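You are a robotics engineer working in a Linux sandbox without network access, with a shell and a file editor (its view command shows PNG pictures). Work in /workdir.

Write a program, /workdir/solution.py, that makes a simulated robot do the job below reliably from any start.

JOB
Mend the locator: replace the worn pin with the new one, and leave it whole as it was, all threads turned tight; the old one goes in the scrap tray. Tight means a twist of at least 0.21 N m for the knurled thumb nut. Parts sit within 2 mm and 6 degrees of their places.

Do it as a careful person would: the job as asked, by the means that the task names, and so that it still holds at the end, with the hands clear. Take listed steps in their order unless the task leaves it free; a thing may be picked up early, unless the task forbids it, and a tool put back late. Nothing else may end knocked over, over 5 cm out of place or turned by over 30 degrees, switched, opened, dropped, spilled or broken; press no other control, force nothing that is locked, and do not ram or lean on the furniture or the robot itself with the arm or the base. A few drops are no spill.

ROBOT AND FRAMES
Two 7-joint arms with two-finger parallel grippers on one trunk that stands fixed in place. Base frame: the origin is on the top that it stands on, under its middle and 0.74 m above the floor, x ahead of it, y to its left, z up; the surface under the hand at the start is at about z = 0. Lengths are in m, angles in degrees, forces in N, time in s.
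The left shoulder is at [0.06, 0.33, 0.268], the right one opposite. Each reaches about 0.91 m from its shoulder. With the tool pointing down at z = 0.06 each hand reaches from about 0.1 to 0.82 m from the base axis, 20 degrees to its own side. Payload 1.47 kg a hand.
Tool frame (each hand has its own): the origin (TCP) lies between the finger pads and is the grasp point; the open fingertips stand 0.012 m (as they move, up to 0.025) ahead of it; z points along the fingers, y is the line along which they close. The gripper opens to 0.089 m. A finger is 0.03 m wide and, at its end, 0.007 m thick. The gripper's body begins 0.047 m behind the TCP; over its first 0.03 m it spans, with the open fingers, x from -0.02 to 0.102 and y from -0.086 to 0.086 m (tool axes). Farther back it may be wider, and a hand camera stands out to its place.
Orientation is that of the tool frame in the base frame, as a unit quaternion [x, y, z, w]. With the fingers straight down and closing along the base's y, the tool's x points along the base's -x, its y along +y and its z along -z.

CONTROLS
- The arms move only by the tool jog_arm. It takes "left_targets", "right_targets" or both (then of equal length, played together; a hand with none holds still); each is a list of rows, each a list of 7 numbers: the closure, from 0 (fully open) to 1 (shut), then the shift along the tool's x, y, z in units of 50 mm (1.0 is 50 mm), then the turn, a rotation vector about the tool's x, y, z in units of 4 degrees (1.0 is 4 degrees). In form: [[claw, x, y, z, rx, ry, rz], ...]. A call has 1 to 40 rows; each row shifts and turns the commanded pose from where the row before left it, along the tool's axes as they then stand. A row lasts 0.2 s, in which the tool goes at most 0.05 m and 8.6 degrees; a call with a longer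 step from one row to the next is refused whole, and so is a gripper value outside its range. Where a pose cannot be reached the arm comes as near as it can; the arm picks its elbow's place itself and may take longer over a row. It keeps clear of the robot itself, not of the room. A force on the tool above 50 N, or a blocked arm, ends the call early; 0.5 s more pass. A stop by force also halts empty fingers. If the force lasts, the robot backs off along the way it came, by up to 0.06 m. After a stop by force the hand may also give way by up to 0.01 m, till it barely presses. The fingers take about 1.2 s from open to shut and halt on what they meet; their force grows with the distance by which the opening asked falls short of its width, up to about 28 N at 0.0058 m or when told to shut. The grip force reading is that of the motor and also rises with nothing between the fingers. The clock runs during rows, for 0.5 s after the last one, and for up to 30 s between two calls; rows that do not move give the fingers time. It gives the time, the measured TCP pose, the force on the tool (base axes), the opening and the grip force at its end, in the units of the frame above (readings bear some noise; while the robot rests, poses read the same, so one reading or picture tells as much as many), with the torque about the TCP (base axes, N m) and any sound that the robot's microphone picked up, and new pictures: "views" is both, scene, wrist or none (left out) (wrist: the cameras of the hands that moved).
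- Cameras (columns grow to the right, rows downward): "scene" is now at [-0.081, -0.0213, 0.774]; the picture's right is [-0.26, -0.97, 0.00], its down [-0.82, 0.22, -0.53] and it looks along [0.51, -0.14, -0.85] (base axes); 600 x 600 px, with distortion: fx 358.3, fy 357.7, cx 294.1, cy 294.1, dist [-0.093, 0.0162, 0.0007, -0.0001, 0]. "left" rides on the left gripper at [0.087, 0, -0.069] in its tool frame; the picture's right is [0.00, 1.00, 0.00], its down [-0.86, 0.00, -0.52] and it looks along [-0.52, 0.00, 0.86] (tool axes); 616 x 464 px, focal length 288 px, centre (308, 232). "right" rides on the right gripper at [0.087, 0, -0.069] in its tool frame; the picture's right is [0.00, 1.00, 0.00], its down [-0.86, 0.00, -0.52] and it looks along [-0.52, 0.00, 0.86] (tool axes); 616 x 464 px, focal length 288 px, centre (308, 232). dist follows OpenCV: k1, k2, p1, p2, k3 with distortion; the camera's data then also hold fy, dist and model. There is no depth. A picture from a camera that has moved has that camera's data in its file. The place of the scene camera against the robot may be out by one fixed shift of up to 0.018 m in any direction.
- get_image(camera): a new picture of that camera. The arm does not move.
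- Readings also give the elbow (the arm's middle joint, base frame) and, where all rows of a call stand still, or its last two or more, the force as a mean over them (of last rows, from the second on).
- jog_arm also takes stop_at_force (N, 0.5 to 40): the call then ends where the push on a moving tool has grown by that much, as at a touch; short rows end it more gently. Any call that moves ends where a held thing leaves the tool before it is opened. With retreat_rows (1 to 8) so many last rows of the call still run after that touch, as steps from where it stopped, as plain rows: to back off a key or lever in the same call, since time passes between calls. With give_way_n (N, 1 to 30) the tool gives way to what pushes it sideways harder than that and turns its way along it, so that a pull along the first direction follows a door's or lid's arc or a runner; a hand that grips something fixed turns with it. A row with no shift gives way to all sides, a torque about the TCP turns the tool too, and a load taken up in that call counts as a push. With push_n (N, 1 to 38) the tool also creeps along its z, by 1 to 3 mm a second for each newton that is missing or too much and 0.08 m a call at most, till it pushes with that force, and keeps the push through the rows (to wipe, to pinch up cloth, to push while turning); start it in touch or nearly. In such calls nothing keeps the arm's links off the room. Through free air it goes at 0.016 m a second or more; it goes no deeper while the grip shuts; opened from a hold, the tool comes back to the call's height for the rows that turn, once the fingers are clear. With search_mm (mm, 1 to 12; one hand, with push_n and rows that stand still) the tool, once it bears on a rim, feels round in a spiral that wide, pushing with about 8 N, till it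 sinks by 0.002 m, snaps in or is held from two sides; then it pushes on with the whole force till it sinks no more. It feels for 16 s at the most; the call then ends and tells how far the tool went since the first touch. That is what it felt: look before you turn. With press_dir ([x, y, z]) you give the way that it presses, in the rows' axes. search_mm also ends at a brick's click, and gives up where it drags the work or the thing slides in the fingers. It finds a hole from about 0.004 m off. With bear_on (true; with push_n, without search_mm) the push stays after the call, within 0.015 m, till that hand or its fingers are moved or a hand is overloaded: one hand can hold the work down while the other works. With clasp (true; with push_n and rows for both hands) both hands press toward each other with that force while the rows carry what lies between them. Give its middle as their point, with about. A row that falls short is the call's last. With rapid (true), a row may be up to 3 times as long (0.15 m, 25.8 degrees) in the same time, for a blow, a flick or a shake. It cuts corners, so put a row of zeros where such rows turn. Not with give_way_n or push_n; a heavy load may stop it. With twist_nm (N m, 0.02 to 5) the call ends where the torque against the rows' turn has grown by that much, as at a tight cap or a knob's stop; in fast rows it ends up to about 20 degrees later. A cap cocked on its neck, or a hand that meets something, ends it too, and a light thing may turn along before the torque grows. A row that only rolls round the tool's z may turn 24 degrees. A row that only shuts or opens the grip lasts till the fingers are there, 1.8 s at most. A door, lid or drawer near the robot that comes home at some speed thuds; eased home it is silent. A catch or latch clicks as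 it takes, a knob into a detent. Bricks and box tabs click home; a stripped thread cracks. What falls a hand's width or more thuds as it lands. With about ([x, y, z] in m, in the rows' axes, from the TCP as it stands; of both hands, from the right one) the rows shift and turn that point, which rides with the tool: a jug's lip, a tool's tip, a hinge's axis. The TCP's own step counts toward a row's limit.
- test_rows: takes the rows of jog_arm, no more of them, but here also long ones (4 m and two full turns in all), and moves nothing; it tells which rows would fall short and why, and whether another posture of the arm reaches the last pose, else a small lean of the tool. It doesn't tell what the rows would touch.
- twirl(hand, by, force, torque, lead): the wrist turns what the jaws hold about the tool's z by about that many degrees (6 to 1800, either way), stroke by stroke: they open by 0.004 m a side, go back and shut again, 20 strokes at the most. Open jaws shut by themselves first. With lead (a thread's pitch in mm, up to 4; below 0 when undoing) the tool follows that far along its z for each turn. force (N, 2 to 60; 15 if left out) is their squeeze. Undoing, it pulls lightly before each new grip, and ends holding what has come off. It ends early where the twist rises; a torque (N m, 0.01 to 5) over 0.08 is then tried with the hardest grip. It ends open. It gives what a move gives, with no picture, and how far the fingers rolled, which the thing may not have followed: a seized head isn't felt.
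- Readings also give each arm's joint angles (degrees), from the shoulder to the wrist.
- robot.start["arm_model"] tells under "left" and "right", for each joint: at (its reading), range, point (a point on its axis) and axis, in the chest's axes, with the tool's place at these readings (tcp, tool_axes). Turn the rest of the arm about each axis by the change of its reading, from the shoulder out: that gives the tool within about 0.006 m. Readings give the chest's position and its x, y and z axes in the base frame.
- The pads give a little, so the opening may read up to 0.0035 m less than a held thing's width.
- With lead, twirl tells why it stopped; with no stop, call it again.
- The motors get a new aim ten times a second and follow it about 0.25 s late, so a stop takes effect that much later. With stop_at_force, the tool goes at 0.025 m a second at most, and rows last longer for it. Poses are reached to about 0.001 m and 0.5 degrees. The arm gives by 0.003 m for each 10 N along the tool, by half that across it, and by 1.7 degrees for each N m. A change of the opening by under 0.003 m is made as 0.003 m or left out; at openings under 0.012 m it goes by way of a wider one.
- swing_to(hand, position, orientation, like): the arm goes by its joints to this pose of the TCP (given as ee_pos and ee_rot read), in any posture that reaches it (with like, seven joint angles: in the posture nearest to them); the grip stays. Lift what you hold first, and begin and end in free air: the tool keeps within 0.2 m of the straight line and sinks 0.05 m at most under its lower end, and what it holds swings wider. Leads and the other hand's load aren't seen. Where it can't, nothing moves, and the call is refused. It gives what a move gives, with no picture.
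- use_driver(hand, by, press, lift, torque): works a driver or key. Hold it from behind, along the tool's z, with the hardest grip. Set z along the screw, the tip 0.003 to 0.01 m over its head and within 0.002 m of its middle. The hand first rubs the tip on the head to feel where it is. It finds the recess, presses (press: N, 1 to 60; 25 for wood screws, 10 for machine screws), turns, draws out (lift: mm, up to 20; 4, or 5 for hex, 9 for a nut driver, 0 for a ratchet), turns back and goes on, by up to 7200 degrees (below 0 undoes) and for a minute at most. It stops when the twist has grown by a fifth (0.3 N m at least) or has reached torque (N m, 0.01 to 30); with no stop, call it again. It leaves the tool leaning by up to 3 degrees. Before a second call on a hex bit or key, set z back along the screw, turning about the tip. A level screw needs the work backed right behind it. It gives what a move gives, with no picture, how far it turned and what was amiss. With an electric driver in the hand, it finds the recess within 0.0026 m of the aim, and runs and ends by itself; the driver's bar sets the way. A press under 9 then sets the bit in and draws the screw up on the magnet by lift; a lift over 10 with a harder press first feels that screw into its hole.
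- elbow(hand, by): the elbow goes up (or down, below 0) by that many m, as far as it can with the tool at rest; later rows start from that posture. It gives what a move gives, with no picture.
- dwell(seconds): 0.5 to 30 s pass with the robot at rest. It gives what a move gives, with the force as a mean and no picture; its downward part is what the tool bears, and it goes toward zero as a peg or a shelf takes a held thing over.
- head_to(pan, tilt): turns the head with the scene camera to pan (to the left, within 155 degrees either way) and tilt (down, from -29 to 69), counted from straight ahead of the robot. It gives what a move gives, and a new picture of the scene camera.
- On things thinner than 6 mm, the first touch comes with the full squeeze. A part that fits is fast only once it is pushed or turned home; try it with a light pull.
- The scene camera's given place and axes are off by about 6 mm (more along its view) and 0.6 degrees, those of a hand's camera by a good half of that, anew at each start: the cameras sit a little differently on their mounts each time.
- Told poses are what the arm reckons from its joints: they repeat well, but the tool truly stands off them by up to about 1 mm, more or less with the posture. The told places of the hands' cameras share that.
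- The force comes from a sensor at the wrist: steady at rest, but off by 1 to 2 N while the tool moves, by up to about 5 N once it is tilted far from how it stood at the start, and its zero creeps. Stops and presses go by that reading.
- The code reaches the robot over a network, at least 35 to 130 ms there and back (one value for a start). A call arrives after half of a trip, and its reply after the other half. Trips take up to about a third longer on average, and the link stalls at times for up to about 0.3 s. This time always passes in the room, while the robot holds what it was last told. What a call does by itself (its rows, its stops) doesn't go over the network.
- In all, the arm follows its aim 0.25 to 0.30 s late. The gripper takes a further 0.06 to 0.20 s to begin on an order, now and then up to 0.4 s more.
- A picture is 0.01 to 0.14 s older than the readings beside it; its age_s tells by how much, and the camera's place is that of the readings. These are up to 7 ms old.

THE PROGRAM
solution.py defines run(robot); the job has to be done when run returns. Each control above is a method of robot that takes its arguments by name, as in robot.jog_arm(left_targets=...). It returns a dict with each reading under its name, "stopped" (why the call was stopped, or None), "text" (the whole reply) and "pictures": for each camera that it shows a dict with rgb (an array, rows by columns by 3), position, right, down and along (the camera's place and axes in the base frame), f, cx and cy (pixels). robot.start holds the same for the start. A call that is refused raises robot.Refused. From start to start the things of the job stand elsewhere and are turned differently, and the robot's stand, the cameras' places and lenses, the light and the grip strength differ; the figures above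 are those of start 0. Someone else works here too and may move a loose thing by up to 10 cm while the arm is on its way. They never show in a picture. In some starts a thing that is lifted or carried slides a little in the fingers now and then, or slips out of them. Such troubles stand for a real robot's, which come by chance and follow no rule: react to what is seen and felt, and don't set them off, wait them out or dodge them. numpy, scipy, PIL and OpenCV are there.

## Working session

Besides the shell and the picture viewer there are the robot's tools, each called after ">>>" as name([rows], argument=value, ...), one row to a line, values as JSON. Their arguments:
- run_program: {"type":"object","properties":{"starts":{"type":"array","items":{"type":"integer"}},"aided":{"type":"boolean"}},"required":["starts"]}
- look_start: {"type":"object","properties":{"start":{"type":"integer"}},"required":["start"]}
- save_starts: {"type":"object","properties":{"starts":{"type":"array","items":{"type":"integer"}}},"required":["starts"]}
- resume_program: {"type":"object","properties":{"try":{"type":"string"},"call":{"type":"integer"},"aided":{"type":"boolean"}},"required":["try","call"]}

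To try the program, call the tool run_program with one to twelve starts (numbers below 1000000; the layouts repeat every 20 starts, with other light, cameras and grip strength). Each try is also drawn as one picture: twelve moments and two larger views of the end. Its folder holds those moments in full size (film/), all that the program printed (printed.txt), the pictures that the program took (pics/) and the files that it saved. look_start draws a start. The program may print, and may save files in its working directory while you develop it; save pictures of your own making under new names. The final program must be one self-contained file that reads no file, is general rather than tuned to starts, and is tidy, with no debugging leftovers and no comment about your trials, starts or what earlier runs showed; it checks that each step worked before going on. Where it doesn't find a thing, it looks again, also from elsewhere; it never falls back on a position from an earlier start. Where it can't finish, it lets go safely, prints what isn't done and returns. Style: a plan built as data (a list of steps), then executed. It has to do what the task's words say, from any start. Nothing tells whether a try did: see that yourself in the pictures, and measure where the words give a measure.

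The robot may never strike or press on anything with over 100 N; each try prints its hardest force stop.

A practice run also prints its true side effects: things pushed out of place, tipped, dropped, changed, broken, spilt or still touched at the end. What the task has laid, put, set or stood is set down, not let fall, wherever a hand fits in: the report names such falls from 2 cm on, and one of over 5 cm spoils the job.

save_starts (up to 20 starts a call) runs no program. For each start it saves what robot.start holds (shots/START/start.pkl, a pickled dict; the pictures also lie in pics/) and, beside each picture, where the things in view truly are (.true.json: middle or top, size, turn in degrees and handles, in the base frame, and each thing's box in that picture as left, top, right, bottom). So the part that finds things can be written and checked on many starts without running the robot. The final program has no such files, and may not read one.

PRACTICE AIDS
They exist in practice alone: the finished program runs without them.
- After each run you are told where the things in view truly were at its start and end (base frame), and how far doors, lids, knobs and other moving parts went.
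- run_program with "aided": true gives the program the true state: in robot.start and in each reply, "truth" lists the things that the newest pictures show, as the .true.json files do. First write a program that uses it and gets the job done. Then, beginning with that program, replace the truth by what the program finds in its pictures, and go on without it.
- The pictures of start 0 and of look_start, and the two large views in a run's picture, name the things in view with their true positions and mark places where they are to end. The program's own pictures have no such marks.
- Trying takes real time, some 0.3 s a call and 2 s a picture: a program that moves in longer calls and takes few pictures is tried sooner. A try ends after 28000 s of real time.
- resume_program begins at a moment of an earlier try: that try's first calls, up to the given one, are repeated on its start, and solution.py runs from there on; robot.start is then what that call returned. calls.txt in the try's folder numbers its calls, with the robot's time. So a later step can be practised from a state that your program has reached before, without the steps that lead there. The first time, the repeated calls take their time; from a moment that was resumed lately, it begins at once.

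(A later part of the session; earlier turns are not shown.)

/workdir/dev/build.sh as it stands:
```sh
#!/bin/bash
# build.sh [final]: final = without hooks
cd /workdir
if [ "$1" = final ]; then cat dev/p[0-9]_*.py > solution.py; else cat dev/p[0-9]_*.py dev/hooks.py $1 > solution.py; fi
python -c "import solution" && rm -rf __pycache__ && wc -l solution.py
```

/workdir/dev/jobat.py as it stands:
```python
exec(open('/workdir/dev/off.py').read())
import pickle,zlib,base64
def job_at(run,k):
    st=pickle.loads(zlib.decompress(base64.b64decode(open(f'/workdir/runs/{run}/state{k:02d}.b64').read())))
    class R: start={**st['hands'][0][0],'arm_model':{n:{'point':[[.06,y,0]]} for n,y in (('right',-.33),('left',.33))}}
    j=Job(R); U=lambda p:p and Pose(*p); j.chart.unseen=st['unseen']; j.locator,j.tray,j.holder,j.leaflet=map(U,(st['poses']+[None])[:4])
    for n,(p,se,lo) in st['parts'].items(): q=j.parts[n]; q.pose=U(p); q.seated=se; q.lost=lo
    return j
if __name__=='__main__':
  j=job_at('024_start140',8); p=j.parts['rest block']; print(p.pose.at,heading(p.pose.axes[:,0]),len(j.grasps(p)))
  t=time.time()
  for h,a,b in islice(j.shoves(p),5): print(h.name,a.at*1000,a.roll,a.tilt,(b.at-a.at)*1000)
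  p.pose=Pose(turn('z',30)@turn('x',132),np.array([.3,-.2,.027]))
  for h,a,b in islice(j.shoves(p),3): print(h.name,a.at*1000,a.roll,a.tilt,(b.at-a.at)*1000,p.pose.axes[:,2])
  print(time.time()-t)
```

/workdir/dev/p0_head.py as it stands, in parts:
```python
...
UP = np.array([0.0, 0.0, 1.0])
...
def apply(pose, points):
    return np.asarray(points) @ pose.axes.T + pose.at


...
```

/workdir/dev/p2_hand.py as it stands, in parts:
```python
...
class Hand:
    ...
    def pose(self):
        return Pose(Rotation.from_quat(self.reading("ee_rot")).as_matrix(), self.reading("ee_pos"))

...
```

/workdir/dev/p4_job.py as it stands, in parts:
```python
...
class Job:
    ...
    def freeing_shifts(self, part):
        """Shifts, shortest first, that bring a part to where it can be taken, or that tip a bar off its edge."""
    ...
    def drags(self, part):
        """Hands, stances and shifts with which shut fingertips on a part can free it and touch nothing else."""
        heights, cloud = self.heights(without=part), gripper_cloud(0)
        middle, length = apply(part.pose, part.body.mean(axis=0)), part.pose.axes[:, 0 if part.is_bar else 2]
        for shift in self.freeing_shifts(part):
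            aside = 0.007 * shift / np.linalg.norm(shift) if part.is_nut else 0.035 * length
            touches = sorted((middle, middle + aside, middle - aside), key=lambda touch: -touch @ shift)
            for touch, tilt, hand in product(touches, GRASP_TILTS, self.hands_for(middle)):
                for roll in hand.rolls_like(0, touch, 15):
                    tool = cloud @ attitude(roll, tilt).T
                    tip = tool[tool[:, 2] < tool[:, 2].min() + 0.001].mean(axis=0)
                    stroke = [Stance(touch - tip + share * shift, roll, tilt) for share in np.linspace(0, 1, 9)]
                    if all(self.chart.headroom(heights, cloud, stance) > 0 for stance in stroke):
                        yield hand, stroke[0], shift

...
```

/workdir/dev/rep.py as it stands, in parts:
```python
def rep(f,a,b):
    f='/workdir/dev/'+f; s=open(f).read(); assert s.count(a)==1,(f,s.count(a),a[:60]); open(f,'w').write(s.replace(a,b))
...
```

```bash
cd /workdir; cat dev/p1_vision.py
```

```text
# ---------------------------------------------------------------- seeing

Edges = namedtuple("Edges", "points normals found tried")
Match = namedtuple("Match", "score pose")


class Camera:
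    """A hand's camera. `mount` corrects its told place: a turn and a shift in the camera's own axes."""

    def __init__(self):
        pitch = turn("y", -31.15)
        self.nominal = Pose(pitch @ turn("z", 90), np.array([0.0867, 0.0, -0.069]))
        self.mount = np.zeros(6)
        self.table = None

    @property
    def on_tool(self):
        turned = Rotation.from_rotvec(self.mount[:3], degrees=True).as_matrix()
        return compose(self.nominal, Pose(turned, self.mount[3:]))


def table_colour(rgb):
    """The mean colour of the commonest tint in a picture that shows mostly table."""
    pixels = rgb[::4, ::4].reshape(-1, 3)
    pixels = pixels[pixels[:, 1] > 0.6 * np.median(pixels[:, 1])]
    tint = np.log(pixels[:, [0, 2]] / pixels[:, [1]])
    greenest = np.argsort(tint.sum(axis=1))[:len(tint) // 3]
    near = np.linalg.norm(tint - np.median(tint[greenest], axis=0), axis=1) < 0.09
    return np.median(pixels[near], axis=0)


def coloured(shape, pose):
    """The pieces of a shape that show its colour. A block lying flat mirrors the table in its sides."""
    if shape is not BLOCK or is_banked(pose):
        return shape.pieces
    corners, upward = shape.pieces[0], np.abs(pose.axes[2]).argmax()
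    return [corners[np.argsort(corners[:, upward] * pose.axes[2, upward])[4:]]]


class View:
    """A picture from a hand, sorted into colours by their tint against the green table."""

    def __init__(self, camera, picture, tcp, opening):
        self.camera, self.focal = camera, picture["f"]
        self.centre = np.array([picture["cx"], picture["cy"]]) - 0.5
        axes = np.column_stack([picture["right"], picture["down"], picture["along"]])
        self.tool = Pose(Rotation.from_matrix(axes @ camera.nominal.axes.T).as_matrix(), tcp)
        self.rgb = picture["rgb"].astype(np.float32)
        smooth = cv2.GaussianBlur(self.rgb, (0, 0), 1.0) + 6
        if camera.table is None:
            camera.table = table_colour(smooth)
        red, green, blue = np.moveaxis(np.log(smooth / camera.table), -1, 0)
        red, blue = red - green, blue - green
        self.masks = {"green": (red + blue < 0.2) & (blue > -0.17) & (blue - red < 0.25) & (green > -1.2),
                      "brass": (red > 0.12) & (blue < np.where(red < 0.85, -0.22, -0.35)),
                      "blue": blue - red > 0.33,
                      "red": (red > 0.95) & (blue > -0.35)}
        self.masks["dark"] = ~np.any(list(self.masks.values()), axis=0) & (red < 0.55) & (green < 0.05)
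        self.masks["grey"] = self.masks["dark"] & (red + blue > 0.25)
        self.masks["not green"] = ~self.masks["green"]
        self.masks["red"] = ndimage.binary_fill_holes(self.masks["red"])
        self.hidden = self.silhouette(finger_pieces(opening), self.tool, 3)

    @property
    def eye(self):
        return compose(self.tool, self.camera.on_tool)

    def project(self, points):
        local = apply(invert(self.eye), points)
        return self.centre + self.focal * local[..., :2] / np.maximum(local[..., 2:], 0.005)

    def on_level(self, pixel, z):
        """The point at height z that is seen at this pixel; None if the ray hardly sinks."""
        eye = self.eye
        ray = eye.axes @ np.r_[(pixel - self.centre) / self.focal, 1]
        return eye.at + ray * (z - eye.at[2]) / ray[2] if ray[2] < -0.25 * np.linalg.norm(ray) else None

    def at(self, mask, pixels, outside=False):
        column, row = np.moveaxis(np.round(pixels).astype(int), -1, 0)
        inside = (row >= 0) & (row < mask.shape[0]) & (column >= 0) & (column < mask.shape[1])
        return np.where(inside, mask[row.clip(0, mask.shape[0] - 1), column.clip(0, mask.shape[1] - 1)], outside)

    def silhouette(self, pieces, pose, margin=0):
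        return draw([self.project(apply(pose, piece)) for piece in pieces], self.rgb.shape[:2], margin)

    def outline(self, shape, pose):
        """Points along the shape's outline, in its own frame, and their outward normals in the picture."""
        points, normals = [], []
        for piece in coloured(shape, pose):
            pixels = self.project(apply(pose, piece))
            hull = cv2.convexHull(pixels.astype(np.float32), returnPoints=False).ravel()
            sides = pixels[np.roll(hull, -1)] - pixels[hull]
            lengths = np.linalg.norm(sides, axis=1) + 1e-9
            stations = np.arange(1, lengths.sum(), max(2.5, lengths.sum() / 150))
            side = np.searchsorted(lengths.cumsum(), stations)
            share = (1 - (lengths.cumsum()[side] - stations) / lengths[side])[:, None]
            points.append(piece[hull[side]] * (1 - share) + piece[np.roll(hull, -1)[side]] * share)
            normals.append(sides[side, ::-1] * [1, -1] / lengths[side, None])
        points, normals = np.concatenate(points), np.concatenate(normals)
        outer = ~self.at(self.silhouette(coloured(shape, pose), pose), self.project(apply(pose, points)) + 2 * normals)
        return points[outer], normals[outer]

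    def edges(self, shape, pose, covers, reach):
        """For each visible point of the outline, the nearest place where the shape's colour ends."""
        hidden = self.hidden
        for other, its_pose in covers:
            hidden = hidden | self.silhouette(other.pieces, its_pose, 2)
        points, normals = self.outline(shape, pose)
        pixels = self.project(apply(pose, points))
        seen = ~self.at(hidden, pixels, True) & ~self.at(hidden, pixels + 2 * normals, True)
        points, normals, pixels = points[seen], normals[seen], pixels[seen]
        steps = np.arange(-reach - 2, reach + 2.1)
        across = pixels[:, None] + steps[:, None] * normals[:, None]
        own, clear = self.at(self.masks[shape.colour], across), ~self.at(hidden, across, True)
        ends = own[:, :-3] & own[:, 1:-2] & ~own[:, 2:-1] & ~own[:, 3:] & clear[:, 2:-1]
        offsets = np.where(ends, steps[1:-2] + 0.5, np.inf)
        offset = offsets[np.arange(len(offsets)), np.abs(offsets).argmin(axis=1)]
        met = np.isfinite(offset)
        points, normals, found = points[met], normals[met], pixels[met] + offset[met, None] * normals[met]
        for _ in range(2):
            across = found[:, None] + np.linspace(-2.5, 2.5, 11)[:, None] * normals[:, None]
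            profile = np.stack([ndimage.map_coordinates(self.rgb[..., k], across.T[::-1], order=1, mode="nearest").T
                                for k in range(3)], axis=-1)
            inner, outer = profile[:, :2].mean(axis=1), profile[:, -2:].mean(axis=1)
            contrast = np.sum((inner - outer) ** 2, axis=1, keepdims=True) + 1e-6
            share = np.einsum("nkc,nc->nk", profile - outer[:, None], inner - outer) / contrast
            found = found + np.clip(5.5 * (share.mean(axis=1) - 0.5), -1, 1)[:, None] * normals
        return Edges(points, normals, found, int(seen.sum()))

    def share_of(self, colour, shape, pose):
        """The share of this colour where the shape would be seen."""
        body = self.silhouette(coloured(shape, pose), pose) & ~self.hidden
        return self.masks[colour][body].sum() / max(body.sum(), 1)

    def brightness(self, pieces, pose):
        return np.median(np.r_[1, self.rgb[self.silhouette(pieces, pose) & ~self.hidden, 1] + 1])

    def overlap(self, shape, pose):
        """From 0 to 1: how well the shape's colour fills the shape there, and no more than that."""
        pieces = coloured(shape, pose)
        rim = self.silhouette(pieces, pose, 6) & ~self.silhouette(pieces, pose) & ~self.hidden
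        spill = self.masks[shape.colour][rim].sum() / max(rim.sum(), 1)
        return self.share_of(shape.colour, shape, pose) * (1 - spill / 2)

    def spot(self, shape, rests, near=None):
        """Rough matches of the shape to the patches of its colour, best first. A rest is a pose whose place is open."""
        own = self.masks[shape.colour] & ~self.hidden
        own = cv2.morphologyEx(own.astype(np.uint8), cv2.MORPH_OPEN, np.ones((3, 3), np.uint8))
        stats, middles = cv2.connectedComponentsWithStats(own)[2:]
        pad, corners, matches = 250, np.concatenate(shape.pieces), []
        votes = np.pad(np.where(self.hidden, 0, own * 2.0 - 1), pad).astype(np.float32)
        for k, rest in product(np.argsort(-stats[1:, 4])[:25] + 1, rests):
            middle = apply(rest, corners).mean(axis=0)
            point = self.on_level(middles[k], middle[2])
            if point is None or near is not None and np.linalg.norm((point - near)[:2]) > 0.1:
                continue
            pose = Pose(rest.axes, rest.at + point - middle)
            hulls = [self.project(apply(pose, piece)) for piece in coloured(shape, pose)]
            origin = np.floor(np.concatenate(hulls).min(axis=0)).astype(int) - 6
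            size = np.ceil(np.concatenate(hulls).max(axis=0)).astype(int) + 6 - origin
            slack = int(max(size.max() * 0.4, stats[k, 2:4].max() * 0.5))
            low, high = np.maximum(origin + pad - slack, 0), origin + pad + size + slack
            window = votes[low[1]:high[1], low[0]:high[0]]
            if size.max() > 450 or window.shape[0] < size[1] or window.shape[1] < size[0]:
                continue
            hulls = [hull - origin for hull in hulls]
            body = draw(hulls, size[::-1])
            if not 0.15 * body.sum() < stats[k, 4] < 8 * body.sum():
                continue
            rim = draw(hulls, size[::-1], 5) & ~draw(hulls, size[::-1], 1)
            pattern = (body / body.sum() - 0.6 * rim / rim.sum()).astype(np.float32) / 1.6
            _, score, _, best = cv2.minMaxLoc(cv2.matchTemplate(window, pattern, cv2.TM_CCORR))
            moved = self.on_level(middles[k] + low + best - pad - origin, middle[2])
            if moved is not None:
                matches.append(Match(score, Pose(rest.axes, rest.at + moved - middle)))
        return sorted(matches, key=lambda match: -match.score)


def draw(hulls, size, margin=0):
    mask = np.zeros(tuple(size), np.uint8)
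    for pixels in hulls:
        cv2.fillConvexPoly(mask, cv2.convexHull((np.clip(pixels, -4000, 4000) * 16).astype(np.int32)), 1, shift=4)
    return cv2.dilate(mask, cv2.getStructuringElement(cv2.MORPH_ELLIPSE, (2 * margin + 1,) * 2)) > 0


def fit(scene, spread, reaches=(10, 5, 3, 2)):
    """Fits parameters, expected at 0 +- spread, so that outlines meet the edges in the pictures.

    scene(parameters) lists (view, shape, pose, covers). Gives the parameters and the share of outline that fits.
    """
    spread = np.array(spread, float)

    def misses(scaled, edges):
        return [np.sum(edge.normals * (view.project(apply(pose, edge.points)) - edge.found), axis=1)
                for (view, _, pose, _), edge in zip(scene(scaled * spread), edges)]

    scaled = np.zeros(len(spread))
    for reach in reaches:
        edges = [view.edges(*seen, reach) for view, *seen in scene(scaled * spread)]
        weights = np.concatenate([np.full(len(edge.found), np.sqrt(20 / max(edge.tried, 60))) for edge in edges])

        def cost(trial):
            miss = np.concatenate(misses(trial, edges))
            return np.r_[trial, weights * miss / np.sqrt(1 + (3 * miss / reach) ** 2) ** 0.75]

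        scaled = least_squares(cost, scaled, max_nfev=15, jac=lambda trial: approx_fprime(trial, cost, 1e-4)).x
    fitting = np.abs(np.concatenate(misses(scaled, edges))) < 1.2
    return scaled * spread, fitting.sum() / max(sum(edge.tried for edge in edges), 20)


def nudged(pose, change, pivot=(0, 0, 0)):
    """The pose shifted by change[:3] and turned by change[3:] about a point of its own, in the outer axes."""
    axes = Rotation.from_rotvec(change[3:], degrees=True).as_matrix() @ pose.axes
    return Pose(axes, apply(pose, pivot) + change[:3] - axes @ pivot)


def assembled(view, locator):
    """The scene of the whole locator, for fit."""
    pin, block = (WORN_PIN, compose(locator, PIN_SEAT)), (BLOCK, compose(locator, BLOCK_SEAT))
    nuts = [(NUT, compose(locator, seat)) for seat in NUT_SEATS]
    return [(view, *nut, [pin]) for nut in nuts] + [(view, PLATE, compose(locator, PLATE_SEAT), [pin, block] + nuts)]


def calibrate(views, rough):
    """Fits the locator's pose and the camera's mount together to one hand's views of it."""
    def scene(change):
        views[0].camera.mount = change[3:]
        return [seen for view in views for seen in assembled(view, slid(rough, change))]

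    change, share = fit(scene, [0.01, 0.01, 3] + [0.5] * 3 + [0.003] * 3, (24, 12, 6, 3, 2))
    scene(change)
    return Match(share, slid(rough, change))


def slid(pose, change):
    """The pose shifted by change[:2] on its level and turned by change[2] about the vertical."""
    return Pose(turn("z", change[2]) @ pose.axes, pose.at + [change[0], change[1], 0])


def laid(part, pose, level):
    """The pose in which a part comes to rest on a level when it is let go in this one."""
    lean = lean_of(pose)
    wanted = min({*part.leans, 180}, key=lambda rest: abs(rest - lean))
    about = np.cross(UP, pose.axes[:, 2]) + [1e-9, 0, 0]
    pose = nudged(pose, np.r_[0, 0, 0, about / np.linalg.norm(about) * (wanted - lean)], part.hold)
    return Pose(pose.axes, pose.at + UP * (level - apply(pose, part.corners)[:, 2].min()))


def held_pose(view, part, fresh=False):
    """Where a held part lies in the tool frame, and the share of its outline that bears this out.

    A part that has just been gripped is still at its height, but may have been pushed aside. Later it slides down.
    """
    down = -view.tool.axes[2] * [1, 0, 1]
    aside = np.cross(down, [0, 1, 0])
    slides = [nudged(part.grip, np.r_[down * slide, 0, 0, 0]) for slide in np.arange(-0.004, 0.03, 0.002)]
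    start = part.grip if fresh else max(slides, key=lambda grip: view.overlap(part.shape, compose(view.tool, grip)))

    def moved(change):
        return nudged(start, np.r_[down * change[0] + aside * change[1], 0, change[2], 0], part.hold)

    spread = [0.004, 0.001, 1.5] if part.is_bar else [0.0002, 0.001, 0.3] if fresh else [0.004, 0.0002, 0.5]
    change, share = fit(lambda change: [(view, part.shape, compose(view.tool, moved(change)), [])], spread)
    return moved(change), share


def shows_bore(view, pose):
    """Whether the dark bore of an upright nut shows in the middle of its top."""
    return view.brightness([drum((0.002, 0.018))], pose) < 0.75 * view.brightness([drum((0.012, 0.018))], pose)


def seated_rise(view, part, seat, others):
    """How far a part stands over its seat, and the share of its outline that bears this out."""
    shape = Shape(part.shape.colour, PIN_PIECES[:1]) if part.is_pin else part.shape
    covers = [(other, pose) for other, pose in others if pose.at[2] > seat.at[2] or other.pieces is PIN_PIECES]
    change, share = fit(lambda change: [(view, shape, nudged(seat, [*change, 0, 0, 0]), covers)],
                        [0.0004, 0.0004, 0.005], (8, 4, 2))
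    return change[2], share


def overlap_in(views, part, pose):
    return np.mean([view.overlap(part.shape, pose) for view in views])


def is_wrong_way_up(views, pose):
    """Whether the views belie this pose of the block: its bright boss shows only if it is on top."""
    if is_banked(pose) or abs(pose.axes[2, 2]) < 0.5:
        return False
    boss = drum((0.0155, 0.022 if pose.axes[2, 2] > 0 else 0))
    contrasts = [view.brightness([boss], pose) / view.brightness(coloured(BLOCK, pose), pose) for view in views]
    return (max(contrasts) > 1.6) != (pose.axes[2, 2] > 0)


def fitted(views, part, rough, levels, free):
    """The pose near a rough one that best explains several views; it only slides on its level unless it is free."""
    middle = part.corners.mean(axis=0)
    change, share = fit(lambda change: [(view, part.shape, nudged(rough, change, middle), []) for view in views],
                        [0.005, 0.005, 0.005, 8, 8, 8] if free else [0.005, 0.005, 1e-7, 1e-4, 1e-4, 8], (12, 6, 3, 2))
    pose = nudged(rough, change, middle)
    if overlap_in(views, part, pose) < 0.6 or part.shape is BLOCK and is_wrong_way_up(views, pose):
        return Match(0, None)
    rest = laid(part, pose, min(levels, key=lambda level: abs(level - apply(pose, part.corners)[:, 2].min())))
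    at_rest = np.abs(apply(rest, part.corners) - apply(pose, part.corners)).max() < 0.006
    return Match(share - 0.1 * free, rest if at_rest else pose)


def measure(views, part, point, levels, is_vacant):
    """The best match of a part near a point to several views: at rest on one of the levels, or else propped up."""
    best = Match(0, None)
    for slants in (part.flat, part.propped):
        rests = [rest for level in levels for rest in part.rests(level, slants)]
        roughs = [pose for view in views for score, pose in view.spot(part.shape, rests, point)[:150]
                  if score > 0.3 and is_vacant(pose)]
        roughs.sort(key=lambda rough: -overlap_in(views, part, rough))
        for rough, free in product(roughs[:5], (False, True)):
            match = fitted(views, part, rough, levels, free)
            if match.score > best.score and is_vacant(match.pose):
                best = match
            if best.score > 0.85:
                return best
    return best
```

```bash
cd /workdir; cat dev/rep.py; python - <<'E'
exec(open('dev/rep.py').read())
import inspect
s=open('dev/p4_job.py').read()
old="""        middle, length = apply(part.pose, part.body.mean(axis=0)), part.pose.axes[:, 0 if part.is_bar else 2]
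        for shift in self.freeing_shifts(part):
            aside = 0.007 * shift / np.linalg.norm(shift) if part.is_nut else 0.035 * length
"""
new="""        middle = apply(part.pose, part.body.mean(axis=0)) + 0.004 * UP
        length = part.pose.axes[:, 0 if part.is_bar else 2]
        for shift in self.freeing_shifts(part):
            aside = 0.007 * shift / np.linalg.norm(shift) if part.is_nut else 0.035 * length
"""
assert s.count(old)==1
open('dev/p4_job.py','w').write(s.replace(old,new))
E
dev/build.sh; time python dev/mc.py "second nut" 120 v
```

```text
def rep(f,a,b):
    f='/workdir/dev/'+f; s=open(f).read(); assert s.count(a)==1,(f,s.count(a),a[:60]); open(f,'w').write(s.replace(a,b))
def between(f,a,b,new):
    f='/workdir/dev/'+f; s=open(f).read(); assert s.count(a)==1,(f,s.count(a),a[:60]); i=s.index(a); j=s.index(b,i+1) if b else len(s); open(f,'w').write(s[:i]+new+s[j:])
1744 solution.py
base {'grasp': 37, 'drag': 2, 'NONE': 0}
free {'grasp': 26, 'drag': 0, 'NONE': 2}
holder {'grasp': 4, 'drag': 2, 'NONE': 0}
intray {'grasp': 15, 'drag': 4, 'NONE': 1}
leaflet {'grasp': 11, 'drag': 1, 'NONE': 0}
tray {'grasp': 13, 'drag': 2, 'NONE': 0}
time 0.5549641172091166 30.019750833511353
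8 intray 0 NONE [-336.89  -80.36    4.  ] [-102.56 -266.06    4.  ]
15 leaflet 90 drag [  25.16 -110.54   14.  ] [ -12.7  -107.63   14.  ]
20 intray 0 drag [-322.56  -83.42    4.  ] [ -71.9  -452.58    4.  ]
22 intray 47 drag [-309.     39.25   10.15] [-238.6  -347.67   10.15]
49 free 90 NONE [210.32 199.44  14.  ] [-329.39  170.51   14.  ]
54 tray 47 drag [-135.89  -19.84    6.15] [-175.75 -216.01    6.15]
68 holder 90 drag [175.87 -59.07  14.  ] [-193.54  239.01   14.  ]
79 free 180 NONE [-246.54   22.76   22.  ] [-199.   -197.52   22.  ]
80 intray 180 drag [-317.57  -76.94   22.  ] [ -78.47 -447.69   22.  ]
84 base 0 drag [-23.65 -64.3    0.  ] [ -78.84 -124.66    0.  ]
89 base 0 drag [ 48.95 -64.38   0.  ] [-81.23 -14.03   0.  ]
94 tray 90 drag [-121.73  -20.45   14.  ] [-175.6  -201.84   14.  ]
104 holder 180 drag [163.68 -80.7   18.  ] [-29.81  56.88  18.  ]
108 intray 0 drag [-234.52  -49.35    4.  ] [-147.23 -168.88    4.  ]
real	1m5.404s
user	2m9.291s
sys	0m0.222s
```

```bash
cd /workdir; dev/build.sh dev/stress.py; cat dev/ev.sh; cat dev/moved.py
```

```text
1772 solution.py
#!/bin/bash
# ev.sh RUN FROM N: events only
awk "/$2/,0" /workdir/runs/$1/moves.txt | grep -E "=====|TROUBLE|DROPPED|CANNOT|HELD|CONFIRM|SEAT|MEASURE|TRAY|heard|GRIP|DRAG|FETCHED|NODROP|find_middle.*XX" | sed 's/ q(.*)//; s/np.float64//g' | cut -c1-170 | head -${3:-40}
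# when did the leaflet / tray / holder move: moved.py RUN
import json,sys,numpy as np
for run in sys.argv[1:]:
    last={}
    for l in open(f'/workdir/runs/{run}/views.jsonl'):
        v=json.loads(l)
        for t in v['truth'] or []:
            if t['name'] in('leaflet','scrap tray'):
                c=np.array(t['centre']); n=t['name']
                if n in last and np.abs(c-last[n][0]).max()>.0015: print(run,n,'moved',np.round((c-last[n][0])*1000),'between',round(last[n][1]),round(v['time']),v['who'])
                last[n]=(c,v['time'])
```

>>> run_program(starts=[4005,4004,4015,4006,4001], aided=true)

```text
start 4005: the program ran to its end; ended at 1498 s after 1035 calls; force stops 1, the hardest at 50 N; side effects: none; picture: runs/047_start4005/film.png
truly, at the start (base frame, m): new pin middle [0.39, 0.3, 0.053], turned -90.0 degrees; blue keeper plate middle [0.335, 0.1, 0.11], turned -90.0 degrees; black rest block middle [0.335, 0.1, 0.127], turned -90.0 degrees; knurled thumb nut middle [0.335, 0.142, 0.141], turned -90.0 degrees; knurled thumb nut middle [0.335, 0.058, 0.141], turned -90.0 degrees; worn pin middle [0.335, 0.1, 0.124], turned -90.0 degrees; loc scrap top [0.527, -0.144, 0.004], turned -113.0 degrees; leaflet middle [0.548, 0.211, 0.133], turned -95.0 degrees; scrap tray middle [0.527, -0.144, 0.018], turned -113.0 degrees
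truly, at the end (base frame, m): new pin middle [0.39, 0.3, 0.053], turned -90.0 degrees; blue keeper plate middle [0.335, 0.1, 0.11], turned -90.0 degrees; black rest block middle [0.335, 0.1, 0.127], turned -90.0 degrees; knurled thumb nut middle [0.335, 0.142, 0.141], turned -90.0 degrees; knurled thumb nut middle [0.342, -0.173, 0.009], turned -53.0 degrees; worn pin middle [0.335, 0.1, 0.124], turned -90.0 degrees; loc scrap top [0.522, -0.137, 0.004], turned -109.0 degrees; scrap tray middle [0.522, -0.137, 0.018], turned -109.0 degrees; leaflet middle [0.552, 0.212, 0.133], turned -94.0 degrees
fetch 0 leaflet: the right hand lost what it held
fetch 1 base: the left hand lost what it held
fetch 2 leaflet: the first nut is not between the fingers
fetch 2 leaflet: the fingers met something on their way to the first nut
fetch 2 leaflet: the right hand lost what it held
fetch 3 trayout: the right hand lost what it held
fetch 4 corner: the fingers met something on their way to the first nut
fetch 4 corner: the fingers met something on their way to the first nut
fetch 4 corner: the right hand lost what it held
The locator is mended.

start 4004: the program ran to its end; ended at 1959 s after 1092 calls; force stops 0; side effects: loc nut1 on the floor; picture: runs/047_start4004/film.png
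truly, at the start (base frame, m): new pin middle [0.34, 0.2, 0.053], turned -90.0 degrees; blue keeper plate middle [0.285, 0.0, 0.11], turned -90.0 degrees; black rest block middle [0.285, 0.0, 0.127], turned -90.0 degrees; knurled thumb nut middle [0.285, 0.042, 0.141], turned -90.0 degrees; knurled thumb nut middle [0.285, -0.042, 0.141], turned -90.0 degrees; worn pin middle [0.285, 0.0, 0.124], turned -90.0 degrees; loc scrap top [0.444, -0.266, 0.004], turned -112.0 degrees; leaflet middle [0.499, 0.129, 0.133], turned -80.0 degrees; scrap tray middle [0.444, -0.266, 0.018], turned -112.0 degrees
truly, at the end (base frame, m): new pin middle [0.34, 0.2, 0.053], turned -90.0 degrees; blue keeper plate middle [0.285, 0.0, 0.11], turned -90.0 degrees; black rest block middle [0.285, 0.0, 0.127], turned -90.0 degrees; knurled thumb nut middle [0.285, 0.042, 0.141], turned -90.0 degrees; worn pin middle [0.285, 0.0, 0.124], turned -90.0 degrees; loc scrap top [0.445, -0.267, 0.004], turned -112.0 degrees; scrap tray middle [0.445, -0.267, 0.018], turned -112.0 degrees
fetch 0 leaflet: the fingers met something on their way to the first nut
fetch 1 base: the first nut was not found
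fetch 1 base: the first nut was not found
fetch 1 base: the first nut was not found
fetch 1 base: the first nut was not found
fetch 1 base: the first nut was not found
fetch 1 base: the first nut was not found
fetch 1 base: the first nut was not found
fetch 1 base: the first nut was not found
Not done: fetch 1 base; drop 2 leaflet; fetch 2 leaflet; drop 3 trayout; fetch 3 trayout; drop 4 corner; fetch 4 corner; drop 5 holder; fetch 5 holder

start 4015: the program ran to its end; ended at 551 s after 309 calls; force stops 0; side effects: none; picture: runs/047_start4015/film.png
truly, at the start (base frame, m): new pin middle [0.34, 0.2, 0.053], turned -90.0 degrees; blue keeper plate middle [0.285, 0.0, 0.11], turned -90.0 degrees; black rest block middle [0.285, 0.0, 0.127], turned -90.0 degrees; knurled thumb nut middle [0.285, 0.042, 0.141], turned -90.0 degrees; knurled thumb nut middle [0.285, -0.042, 0.141], turned -90.0 degrees; worn pin middle [0.285, 0.0, 0.124], turned -90.0 degrees; loc scrap top [0.28, -0.243, 0.004], turned -91.0 degrees; leaflet middle [0.507, 0.129, 0.133], turned -92.0 degrees; scrap tray middle [0.28, -0.243, 0.018], turned -91.0 degrees
truly, at the end (base frame, m): 
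fetch 1 base: the first nut is not between the fingers
fetch 1 base: the left arm fell short of its aim
fetch 1 base: the left arm fell short of its aim
fetch 1 base: the left arm fell short of its aim
fetch 1 base: the left arm fell short of its aim
fetch 1 base: the left arm fell short of its aim
fetch 1 base: the left arm fell short of its aim
fetch 1 base: the left arm fell short of its aim
Not done: fetch 1 base; drop 2 leaflet; fetch 2 leaflet; drop 3 trayout; fetch 3 trayout; drop 4 corner; fetch 4 corner; drop 5 holder; fetch 5 holder

start 4006: the program ran to its end; ended at 979 s after 695 calls; force stops 0; side effects: none; picture: runs/047_start4006/film.png
truly, at the start (base frame, m): new pin middle [0.29, 0.35, 0.053], turned -90.0 degrees; blue keeper plate middle [0.235, 0.15, 0.11], turned -90.0 degrees; black rest block middle [0.235, 0.15, 0.127], turned -90.0 degrees; knurled thumb nut middle [0.235, 0.192, 0.141], turned -90.0 degrees; knurled thumb nut middle [0.235, 0.108, 0.141], turned -90.0 degrees; worn pin middle [0.235, 0.15, 0.124], turned -90.0 degrees; loc scrap top [0.253, -0.157, 0.004], turned -116.0 degrees; leaflet middle [0.512, 0.19, 0.133], turned -87.0 degrees; scrap tray middle [0.253, -0.157, 0.018], turned -116.0 degrees
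truly, at the end (base frame, m): new pin middle [0.29, 0.35, 0.053], turned -90.0 degrees; blue keeper plate middle [0.235, 0.15, 0.11], turned -90.0 degrees; black rest block middle [0.235, 0.15, 0.127], turned -90.0 degrees; knurled thumb nut middle [0.235, 0.192, 0.141], turned -90.0 degrees; knurled thumb nut middle [0.368, -0.237, 0.009], turned -112.0 degrees; worn pin middle [0.235, 0.15, 0.124], turned -90.0 degrees; loc scrap top [0.253, -0.157, 0.004], turned -116.0 degrees; scrap tray middle [0.253, -0.157, 0.018], turned -116.0 degrees; leaflet middle [0.512, 0.19, 0.133], turned -87.0 degrees
The locator is mended.

start 4001: the program ran to its end; ended at 1023 s after 749 calls; force stops 0; side effects: none; picture: runs/047_start4001/film.png
truly, at the start (base frame, m): new pin middle [0.39, 0.25, 0.053], turned -90.0 degrees; blue keeper plate middle [0.335, 0.05, 0.11], turned -90.0 degrees; black rest block middle [0.335, 0.05, 0.127], turned -90.0 degrees; knurled thumb nut middle [0.335, 0.092, 0.141], turned -90.0 degrees; knurled thumb nut middle [0.335, 0.008, 0.141], turned -90.0 degrees; worn pin middle [0.335, 0.05, 0.124], turned -90.0 degrees; loc scrap top [0.434, -0.244, 0.004], turned -74.0 degrees; leaflet middle [0.583, 0.126, 0.133], turned -91.0 degrees; scrap tray middle [0.434, -0.244, 0.018], turned -74.0 degrees
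truly, at the end (base frame, m): blue keeper plate middle [0.335, 0.05, 0.11], turned -90.0 degrees; black rest block middle [0.335, 0.05, 0.127], turned -90.0 degrees; knurled thumb nut middle [0.335, 0.092, 0.141], turned -90.0 degrees; knurled thumb nut middle [0.348, 0.472, 0.009], turned -99.0 degrees; worn pin middle [0.335, 0.05, 0.124], turned -90.0 degrees; leaflet middle [0.584, 0.126, 0.133], turned -91.0 degrees; scrap tray middle [0.435, -0.244, 0.018], turned -74.0 degrees
The locator is mended.
```

```bash
cd /workdir; dev/ev.sh 047_start4015 "drop 1" 30; echo; awk '/fetch 1 base/,0' runs/047_start4015/moves.txt | grep -v VIEW | cut -c1-200 | head -60
```

```text
[305] ===== drop 1 base calls 185
[308] CONFIRM first nut True ov0.97 sh0.95 d(0.1 0.2 0.0) (327.7 507.6 0.0) yaw46.5 up(0.00 0.00 1.00) ERR(0.7 -0.4 0.0) yaw-35.5 ttilt0
[314] GRIP first nut w25.9 r-150 t0
[314] HELD first nut 1.00 d(0.1 0.0 0.0) hold(0.3 0.0 16.0) lean-0.4 ERR(0.7 -0.5 -0.0) yaw-35.4 ttilt0
[315] HELD first nut 1.00 d(-0.0 0.0 0.0) hold(0.2 0.0 16.0) lean-0.5 ERR(0.4 0.1 -0.2) yaw-35.4 ttilt0
[324] DROPPED first nut base (230 -39 4) from 109 tilt 30
[325] open_to l (215.6 -44.9 137.3) r156.1 t30.0 F(0.5 -0.6 0.5) T0.04 w36.0  heard: thud
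[326] ===== fetch 1 base calls 200
[337] MEASURE first nut (284.8 -0.2 104.0) (0 30 116 132 138 142) None
[363] MEASURE first nut (66.1 -55.9 14.0) (0 2) 0.99 (65.5 -54.4 18.0) yaw-179.9 up(0.00 -0.00 -1.00) ERR(-1.5 -0.4 0.0) yaw4.1 ttilt180
[368] CONFIRM first nut True ov0.91 sh1.00 d(-0.2 -0.0 0.0) (65.3 -54.4 18.0) yaw-179.9 up(0.00 -0.00 -1.00) ERR(-1.7 -0.4 0.0) yaw4.1 ttilt180
[381] TROUBLE the first nut is not between the fingers
[413] MEASURE first nut (59.1 -50.3 14.0) (0 2) 0.98 (57.7 -47.6 18.0) yaw-179.2 up(-0.00 -0.00 -1.00) 
[422] TROUBLE the left arm fell short of its aim
[443] TROUBLE the left arm fell short of its aim
[462] TROUBLE the left arm fell short of its aim
[483] TROUBLE the left arm fell short of its aim
[504] TROUBLE the left arm fell short of its aim
[524] TROUBLE the left arm fell short of its aim
[543] TROUBLE the left arm fell short of its aim

[326] ===== fetch 1 base calls 200
[328] travel<views_round<examine l (283.3 -1.2 222.5) r130.8 t-0.1 F(0.3 -0.2 0.1) T0.01 w36.0 q(89 -15 -30 131 -8 62 112)  
[332] travel<views_round<examine l (283.1 -1.1 222.9) r-114.1 t-0.4 F(0.3 0.0 0.5) T0.00 w36.0 q(106 -19 -46 131 -15 64 2)  
[337] travel<views_round<examine l (283.2 -1.5 222.0) r1.0 t0.2 F(0.2 -0.2 0.6) T0.01 w36.0 q(129 -32 -63 130 -30 69 -100)  
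[337] MEASURE first nut (284.8 -0.2 104.0) (0 30 116 132 138 142) None
[340] travel<views_round<likely_places l (221.6 -42.9 268.6) r-3.6 t0.1 F(0.4 -0.1 0.1) T0.00 w36.0 q(133 -27 -56 123 -23 74 -90)  
[341] unwind<park<make_way l (221.6 -42.7 398.7) r-3.6 t0.2 F(0.3 0.2 0.4) T0.00 w36.0 q(135 -24 -52 101 -19 94 -92)  
[348] travel<views_round<likely_places l (221.0 -41.2 267.4) r-143.3 t-0.4 F(0.3 0.1 0.4) T0.01 w36.0 q(12 -21 48 124 16 72 16)  
[351] travel<views_round<examine l (217.7 -54.3 155.3) r-102.3 t-0.5 F(0.4 0.2 0.5) T0.01 w36.0 q(17 -7 50 134 7 51 -16)  
[355] travel<views_round<examine l (217.9 -54.6 155.1) r142.6 t-0.1 F(0.4 -0.3 0.4) T0.00 w36.0 q(1 -10 65 134 12 51 96)  
[363] travel<views_round<examine l (217.6 -54.6 130.8) r12.7 t0.2 F(0.4 -0.4 0.1) T0.00 w36.0 q(26 -2 41 136 2 46 -127)  
[363] MEASURE first nut (66.1 -55.9 14.0) (0 2) 0.99 (65.5 -54.4 18.0) yaw-179.9 up(0.00 -0.00 -1.00) ERR(-1.5 -0.4 0.0) yaw4.1 ttilt180
[366] open_to<approach<take l (217.6 -54.6 130.8) r12.7 t0.2 F(0.4 -0.3 0.2) T0.00 w48.1 q(26 -2 41 136 2 46 -127)  
[368] travel<approach<take l (81.1 -70.2 181.7) r45.3 t60.3 F(-0.4 -1.6 0.4) T-0.19 w48.1 q(37 42 46 91 8 107 -138)  
[368] CONFIRM first nut True ov0.91 sh1.00 d(-0.2 -0.0 0.0) (65.3 -54.4 18.0) yaw-179.9 up(0.00 -0.00 -1.00) ERR(-1.7 -0.4 0.0) yaw4.1 ttilt180
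[369] settle<take<fetch l (81.1 -70.1 181.7) r45.3 t60.3 F(-0.4 -1.6 0.4) T-0.19 w48.1 q(37 42 46 91 8 107 -138)  
[370] settle<take<fetch l (81.0 -71.2 184.5) r45.2 t60.4 F(-0.1 -1.6 0.3) T-0.17 w48.1 q(37 42 46 91 8 107 -138)  
[371] settle<take<fetch l (82.0 -71.5 185.6) r44.6 t60.3 F(-0.2 -1.5 0.1) T-0.16 w48.1 q(37 42 46 91 8 107 -138)  
[378] feel<take<fetch l (82.2 -70.8 26.1) r44.8 t59.7 F(-0.2 -1.6 0.2) T-0.17 w48.1 q(42 57 38 92 -0 92 -143)  
[379] settle<take<fetch l (82.3 -70.9 26.1) r44.8 t59.7 F(-0.4 -1.5 0.4) T-0.18 w48.1 q(42 57 38 92 -0 92 -143)  
[379] settle<take<fetch l (82.5 -71.0 27.2) r44.8 t60.3 F(-0.2 -1.8 0.3) T-0.21 w48.1 q(42 57 38 92 0 92 -143)  
[381] open_to<take<fetch l (82.6 -71.0 27.1) r44.8 t60.3 F(0.0 -1.8 0.3) T-0.18 w0.0 q(42 57 38 92 0 92 -143)  
[381] TROUBLE the first nut is not between the fingers
[382] open_to<recover l (82.5 -71.0 27.0) r44.8 t60.3 F(-0.2 -1.6 0.4) T-0.17 w7.9 q(42 57 38 92 0 92 -143)  
[390] feel<recover l (83.8 -72.7 181.3) r44.9 t60.3 F(-0.1 -1.7 0.2) T-0.17 w7.9 q(36 43 46 90 8 107 -138)  
[394] travel<views_round<likely_places l (220.8 -56.0 269.3) r-2.3 t-0.0 F(0.4 -0.2 0.3) T0.00 w7.9 q(16 -17 47 122 13 71 -121)  
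[399] travel<views_round<likely_places l (221.1 -56.0 269.0) r-142.4 t-0.1 F(0.3 -0.3 0.4) T0.00 w7.9 q(-10 -31 64 120 29 77 6)  
[401] travel<views_round<examine l (221.1 -52.0 150.4) r-102.7 t0.2 F(0.3 -0.1 0.6) T0.00 w7.9 q(-10 -17 74 135 22 52 -27)  
[406] travel<views_round<examine l (221.5 -52.7 133.3) r142.3 t0.1 F(0.4 -0.1 0.4) T0.00 w7.9 q(-24 -43 84 133 49 64 68)  
[413] travel<views_round<examine l (221.1 -52.3 133.0) r12.6 t0.1 F(0.4 -0.2 0.3) T0.00 w7.9 q(6 -5 61 137 7 46 -130)  
[413] MEASURE first nut (59.1 -50.3 14.0) (0 2) 0.98 (57.7 -47.6 18.0) yaw-179.2 up(-0.00 -0.00 -1.00) 
[418] open_to<draw_out<approach l (221.9 -52.8 133.0) r12.5 t0.1 F(0.4 -0.4 0.4) T0.00 w0.0 q(6 -5 61 137 6 46 -130)  
[422] travel<draw_out<approach l (66.8 -61.8 575.0) r29.9 t59.8 F(-0.5 -1.5 -0.4) T-0.20 w0.0 q(51 46 62 21 33 143 -75)  
[422] TROUBLE the left arm fell short of its aim
[424] open_to<recover<stand_back l (66.9 -61.5 574.9) r30.0 t59.8 F(-0.2 -1.4 -0.1) T-0.17 w7.9 q(51 46 62 21 33 143 -75)  
[425] feel<recover<stand_back l (66.1 -60.2 577.8) r29.9 t60.0 F(-0.5 -1.2 -0.1) T-0.17 w7.9 q(51 46 66 21 31 143 -74)  
[427] unwind<park<withdraw l (65.1 -59.9 346.8) r30.1 t60.1 F(-0.5 -1.0 0.1) T-0.14 w7.9 q(18 25 60 92 26 113 -124)  
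[433] open_to<draw_out<approach l (280.1 480.0 359.9) r-114.3 t0.1 F(0.3 -0.3 0.6) T0.00 w0.0 q(14 -49 -28 128 -21 97 -73)  
[443] travel<draw_out<approach l (66.3 -60.2 574.7) r30.0 t60.1 F(0.0 -1.3 0.1) T-0.15 w0.0 q(61 41 3 19 79 152 -83)  
[443] TROUBLE the left arm fell short of its aim
[444] open_to<recover l (66.3 -60.2 574.7) r30.0 t60.1 F(0.0 -1.3 0.0) T-0.15 w7.9 q(61 41 3 19 79 152 -83)  
[445] feel<recover l (66.7 -58.9 576.6) r29.9 t60.1 F(0.0 -1.5 0.0) T-0.18 w7.9 q(61 41 4 20 78 152 -83)  
[450] unwind<park<make_way l (66.2 -59.1 341.6) r30.1 t60.3 F(0.2 -1.2 0.0) T-0.13 w7.9 q(70 16 -4 91 38 123 -139)  
[453] open_to<draw_out<approach l (279.6 480.2 360.2) r-114.2 t0.2 F(0.4 -0.1 0.3) T0.01 w0.0 q(14 -50 -28 128 -21 97 -73)  
[462] travel<draw_out<approach l (66.1 -60.8 573.3) r29.9 t60.1 F(-0.1 -1.1 0.1) T-0.15 w0.0 q(61 40 2 21 78 152 -84)  
[462] TROUBLE the left arm fell short of its aim
[463] open_to<recover l (66.1 -60.8 573.2) r29.9 t60.1 F(0.0 -1.3 0.0) T-0.15 w7.9 q(61 42 3 19 79 152 -82)  
[465] feel<recover l (65.8 -60.6 575.9) r29.9 t60.2 F(-0.2 -1.2 0.2) T-0.16 w7.9 q(60 42 6 18 77 151 -82)  
[469] unwind<park<make_way l (64.7 -61.5 340.2) r30.0 t60.4 F(0.0 -1.3 0.0) T-0.15 w7.9 q(70 16 -4 91 38 122 -139)  
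[474] open_to<draw_out<approach l (280.0 479.7 359.9) r-114.2 t0.0 F(0.3 -0.3 0.7) T0.01 w0.0 q(14 -50 -28 129 -21 97 -73)  
[483] travel<draw_out<approach l (65.2 -58.5 577.9) r29.8 t60.1 F(-0.1 -1.1 0.0) T-0.14 w0.0 q(62 40 -0 20 81 152 -83)  
[483] TROUBLE the left arm fell short of its aim
[484] open_to<recover<stand_back l (65.3 -58.5 577.9) r29.8 t60.1 F(-0.4 -1.4 0.2) T-0.19 w7.9 q(62 41 0 19 82 152 -82)  
[485] feel<recover<stand_back l (66.2 -56.9 579.8) r29.7 t60.2 F(-0.2 -1.3 0.1) T-0.17 w7.9 q(61 40 1 21 81 152 -83)  
[487] unwind<park<withdraw l (65.7 -56.4 341.0) r29.7 t60.3 F(-0.2 -1.3 0.1) T-0.15 w7.9 q(74 15 -9 92 38 123 -140)  
[494] open_to<draw_out<approach l (279.7 480.0 359.9) r-114.2 t0.1 F(0.1 -0.2 0.7) T0.00 w0.0 q(15 -50 -28 128 -21 97 -73)  
[504] travel<draw_out<approach l (67.0 -60.3 574.9) r29.6 t59.9 F(-0.1 -1.6 -0.1) T-0.18 w0.0 q(61 41 2 20 79 152 -83)  
[504] TROUBLE the left arm fell short of its aim
[505] open_to<recover l (67.0 -60.4 574.8) r29.6 t59.9 F(-0.1 -1.4 0.0) T-0.16 w7.9 q(61 41 2 20 79 152 -83)  
[506] feel<recover l (67.8 -59.7 576.6) r29.6 t60.1 F(-0.3 -1.5 0.0) T-0.20 w7.9 q(61 41 2 20 79 152 -83)  
```

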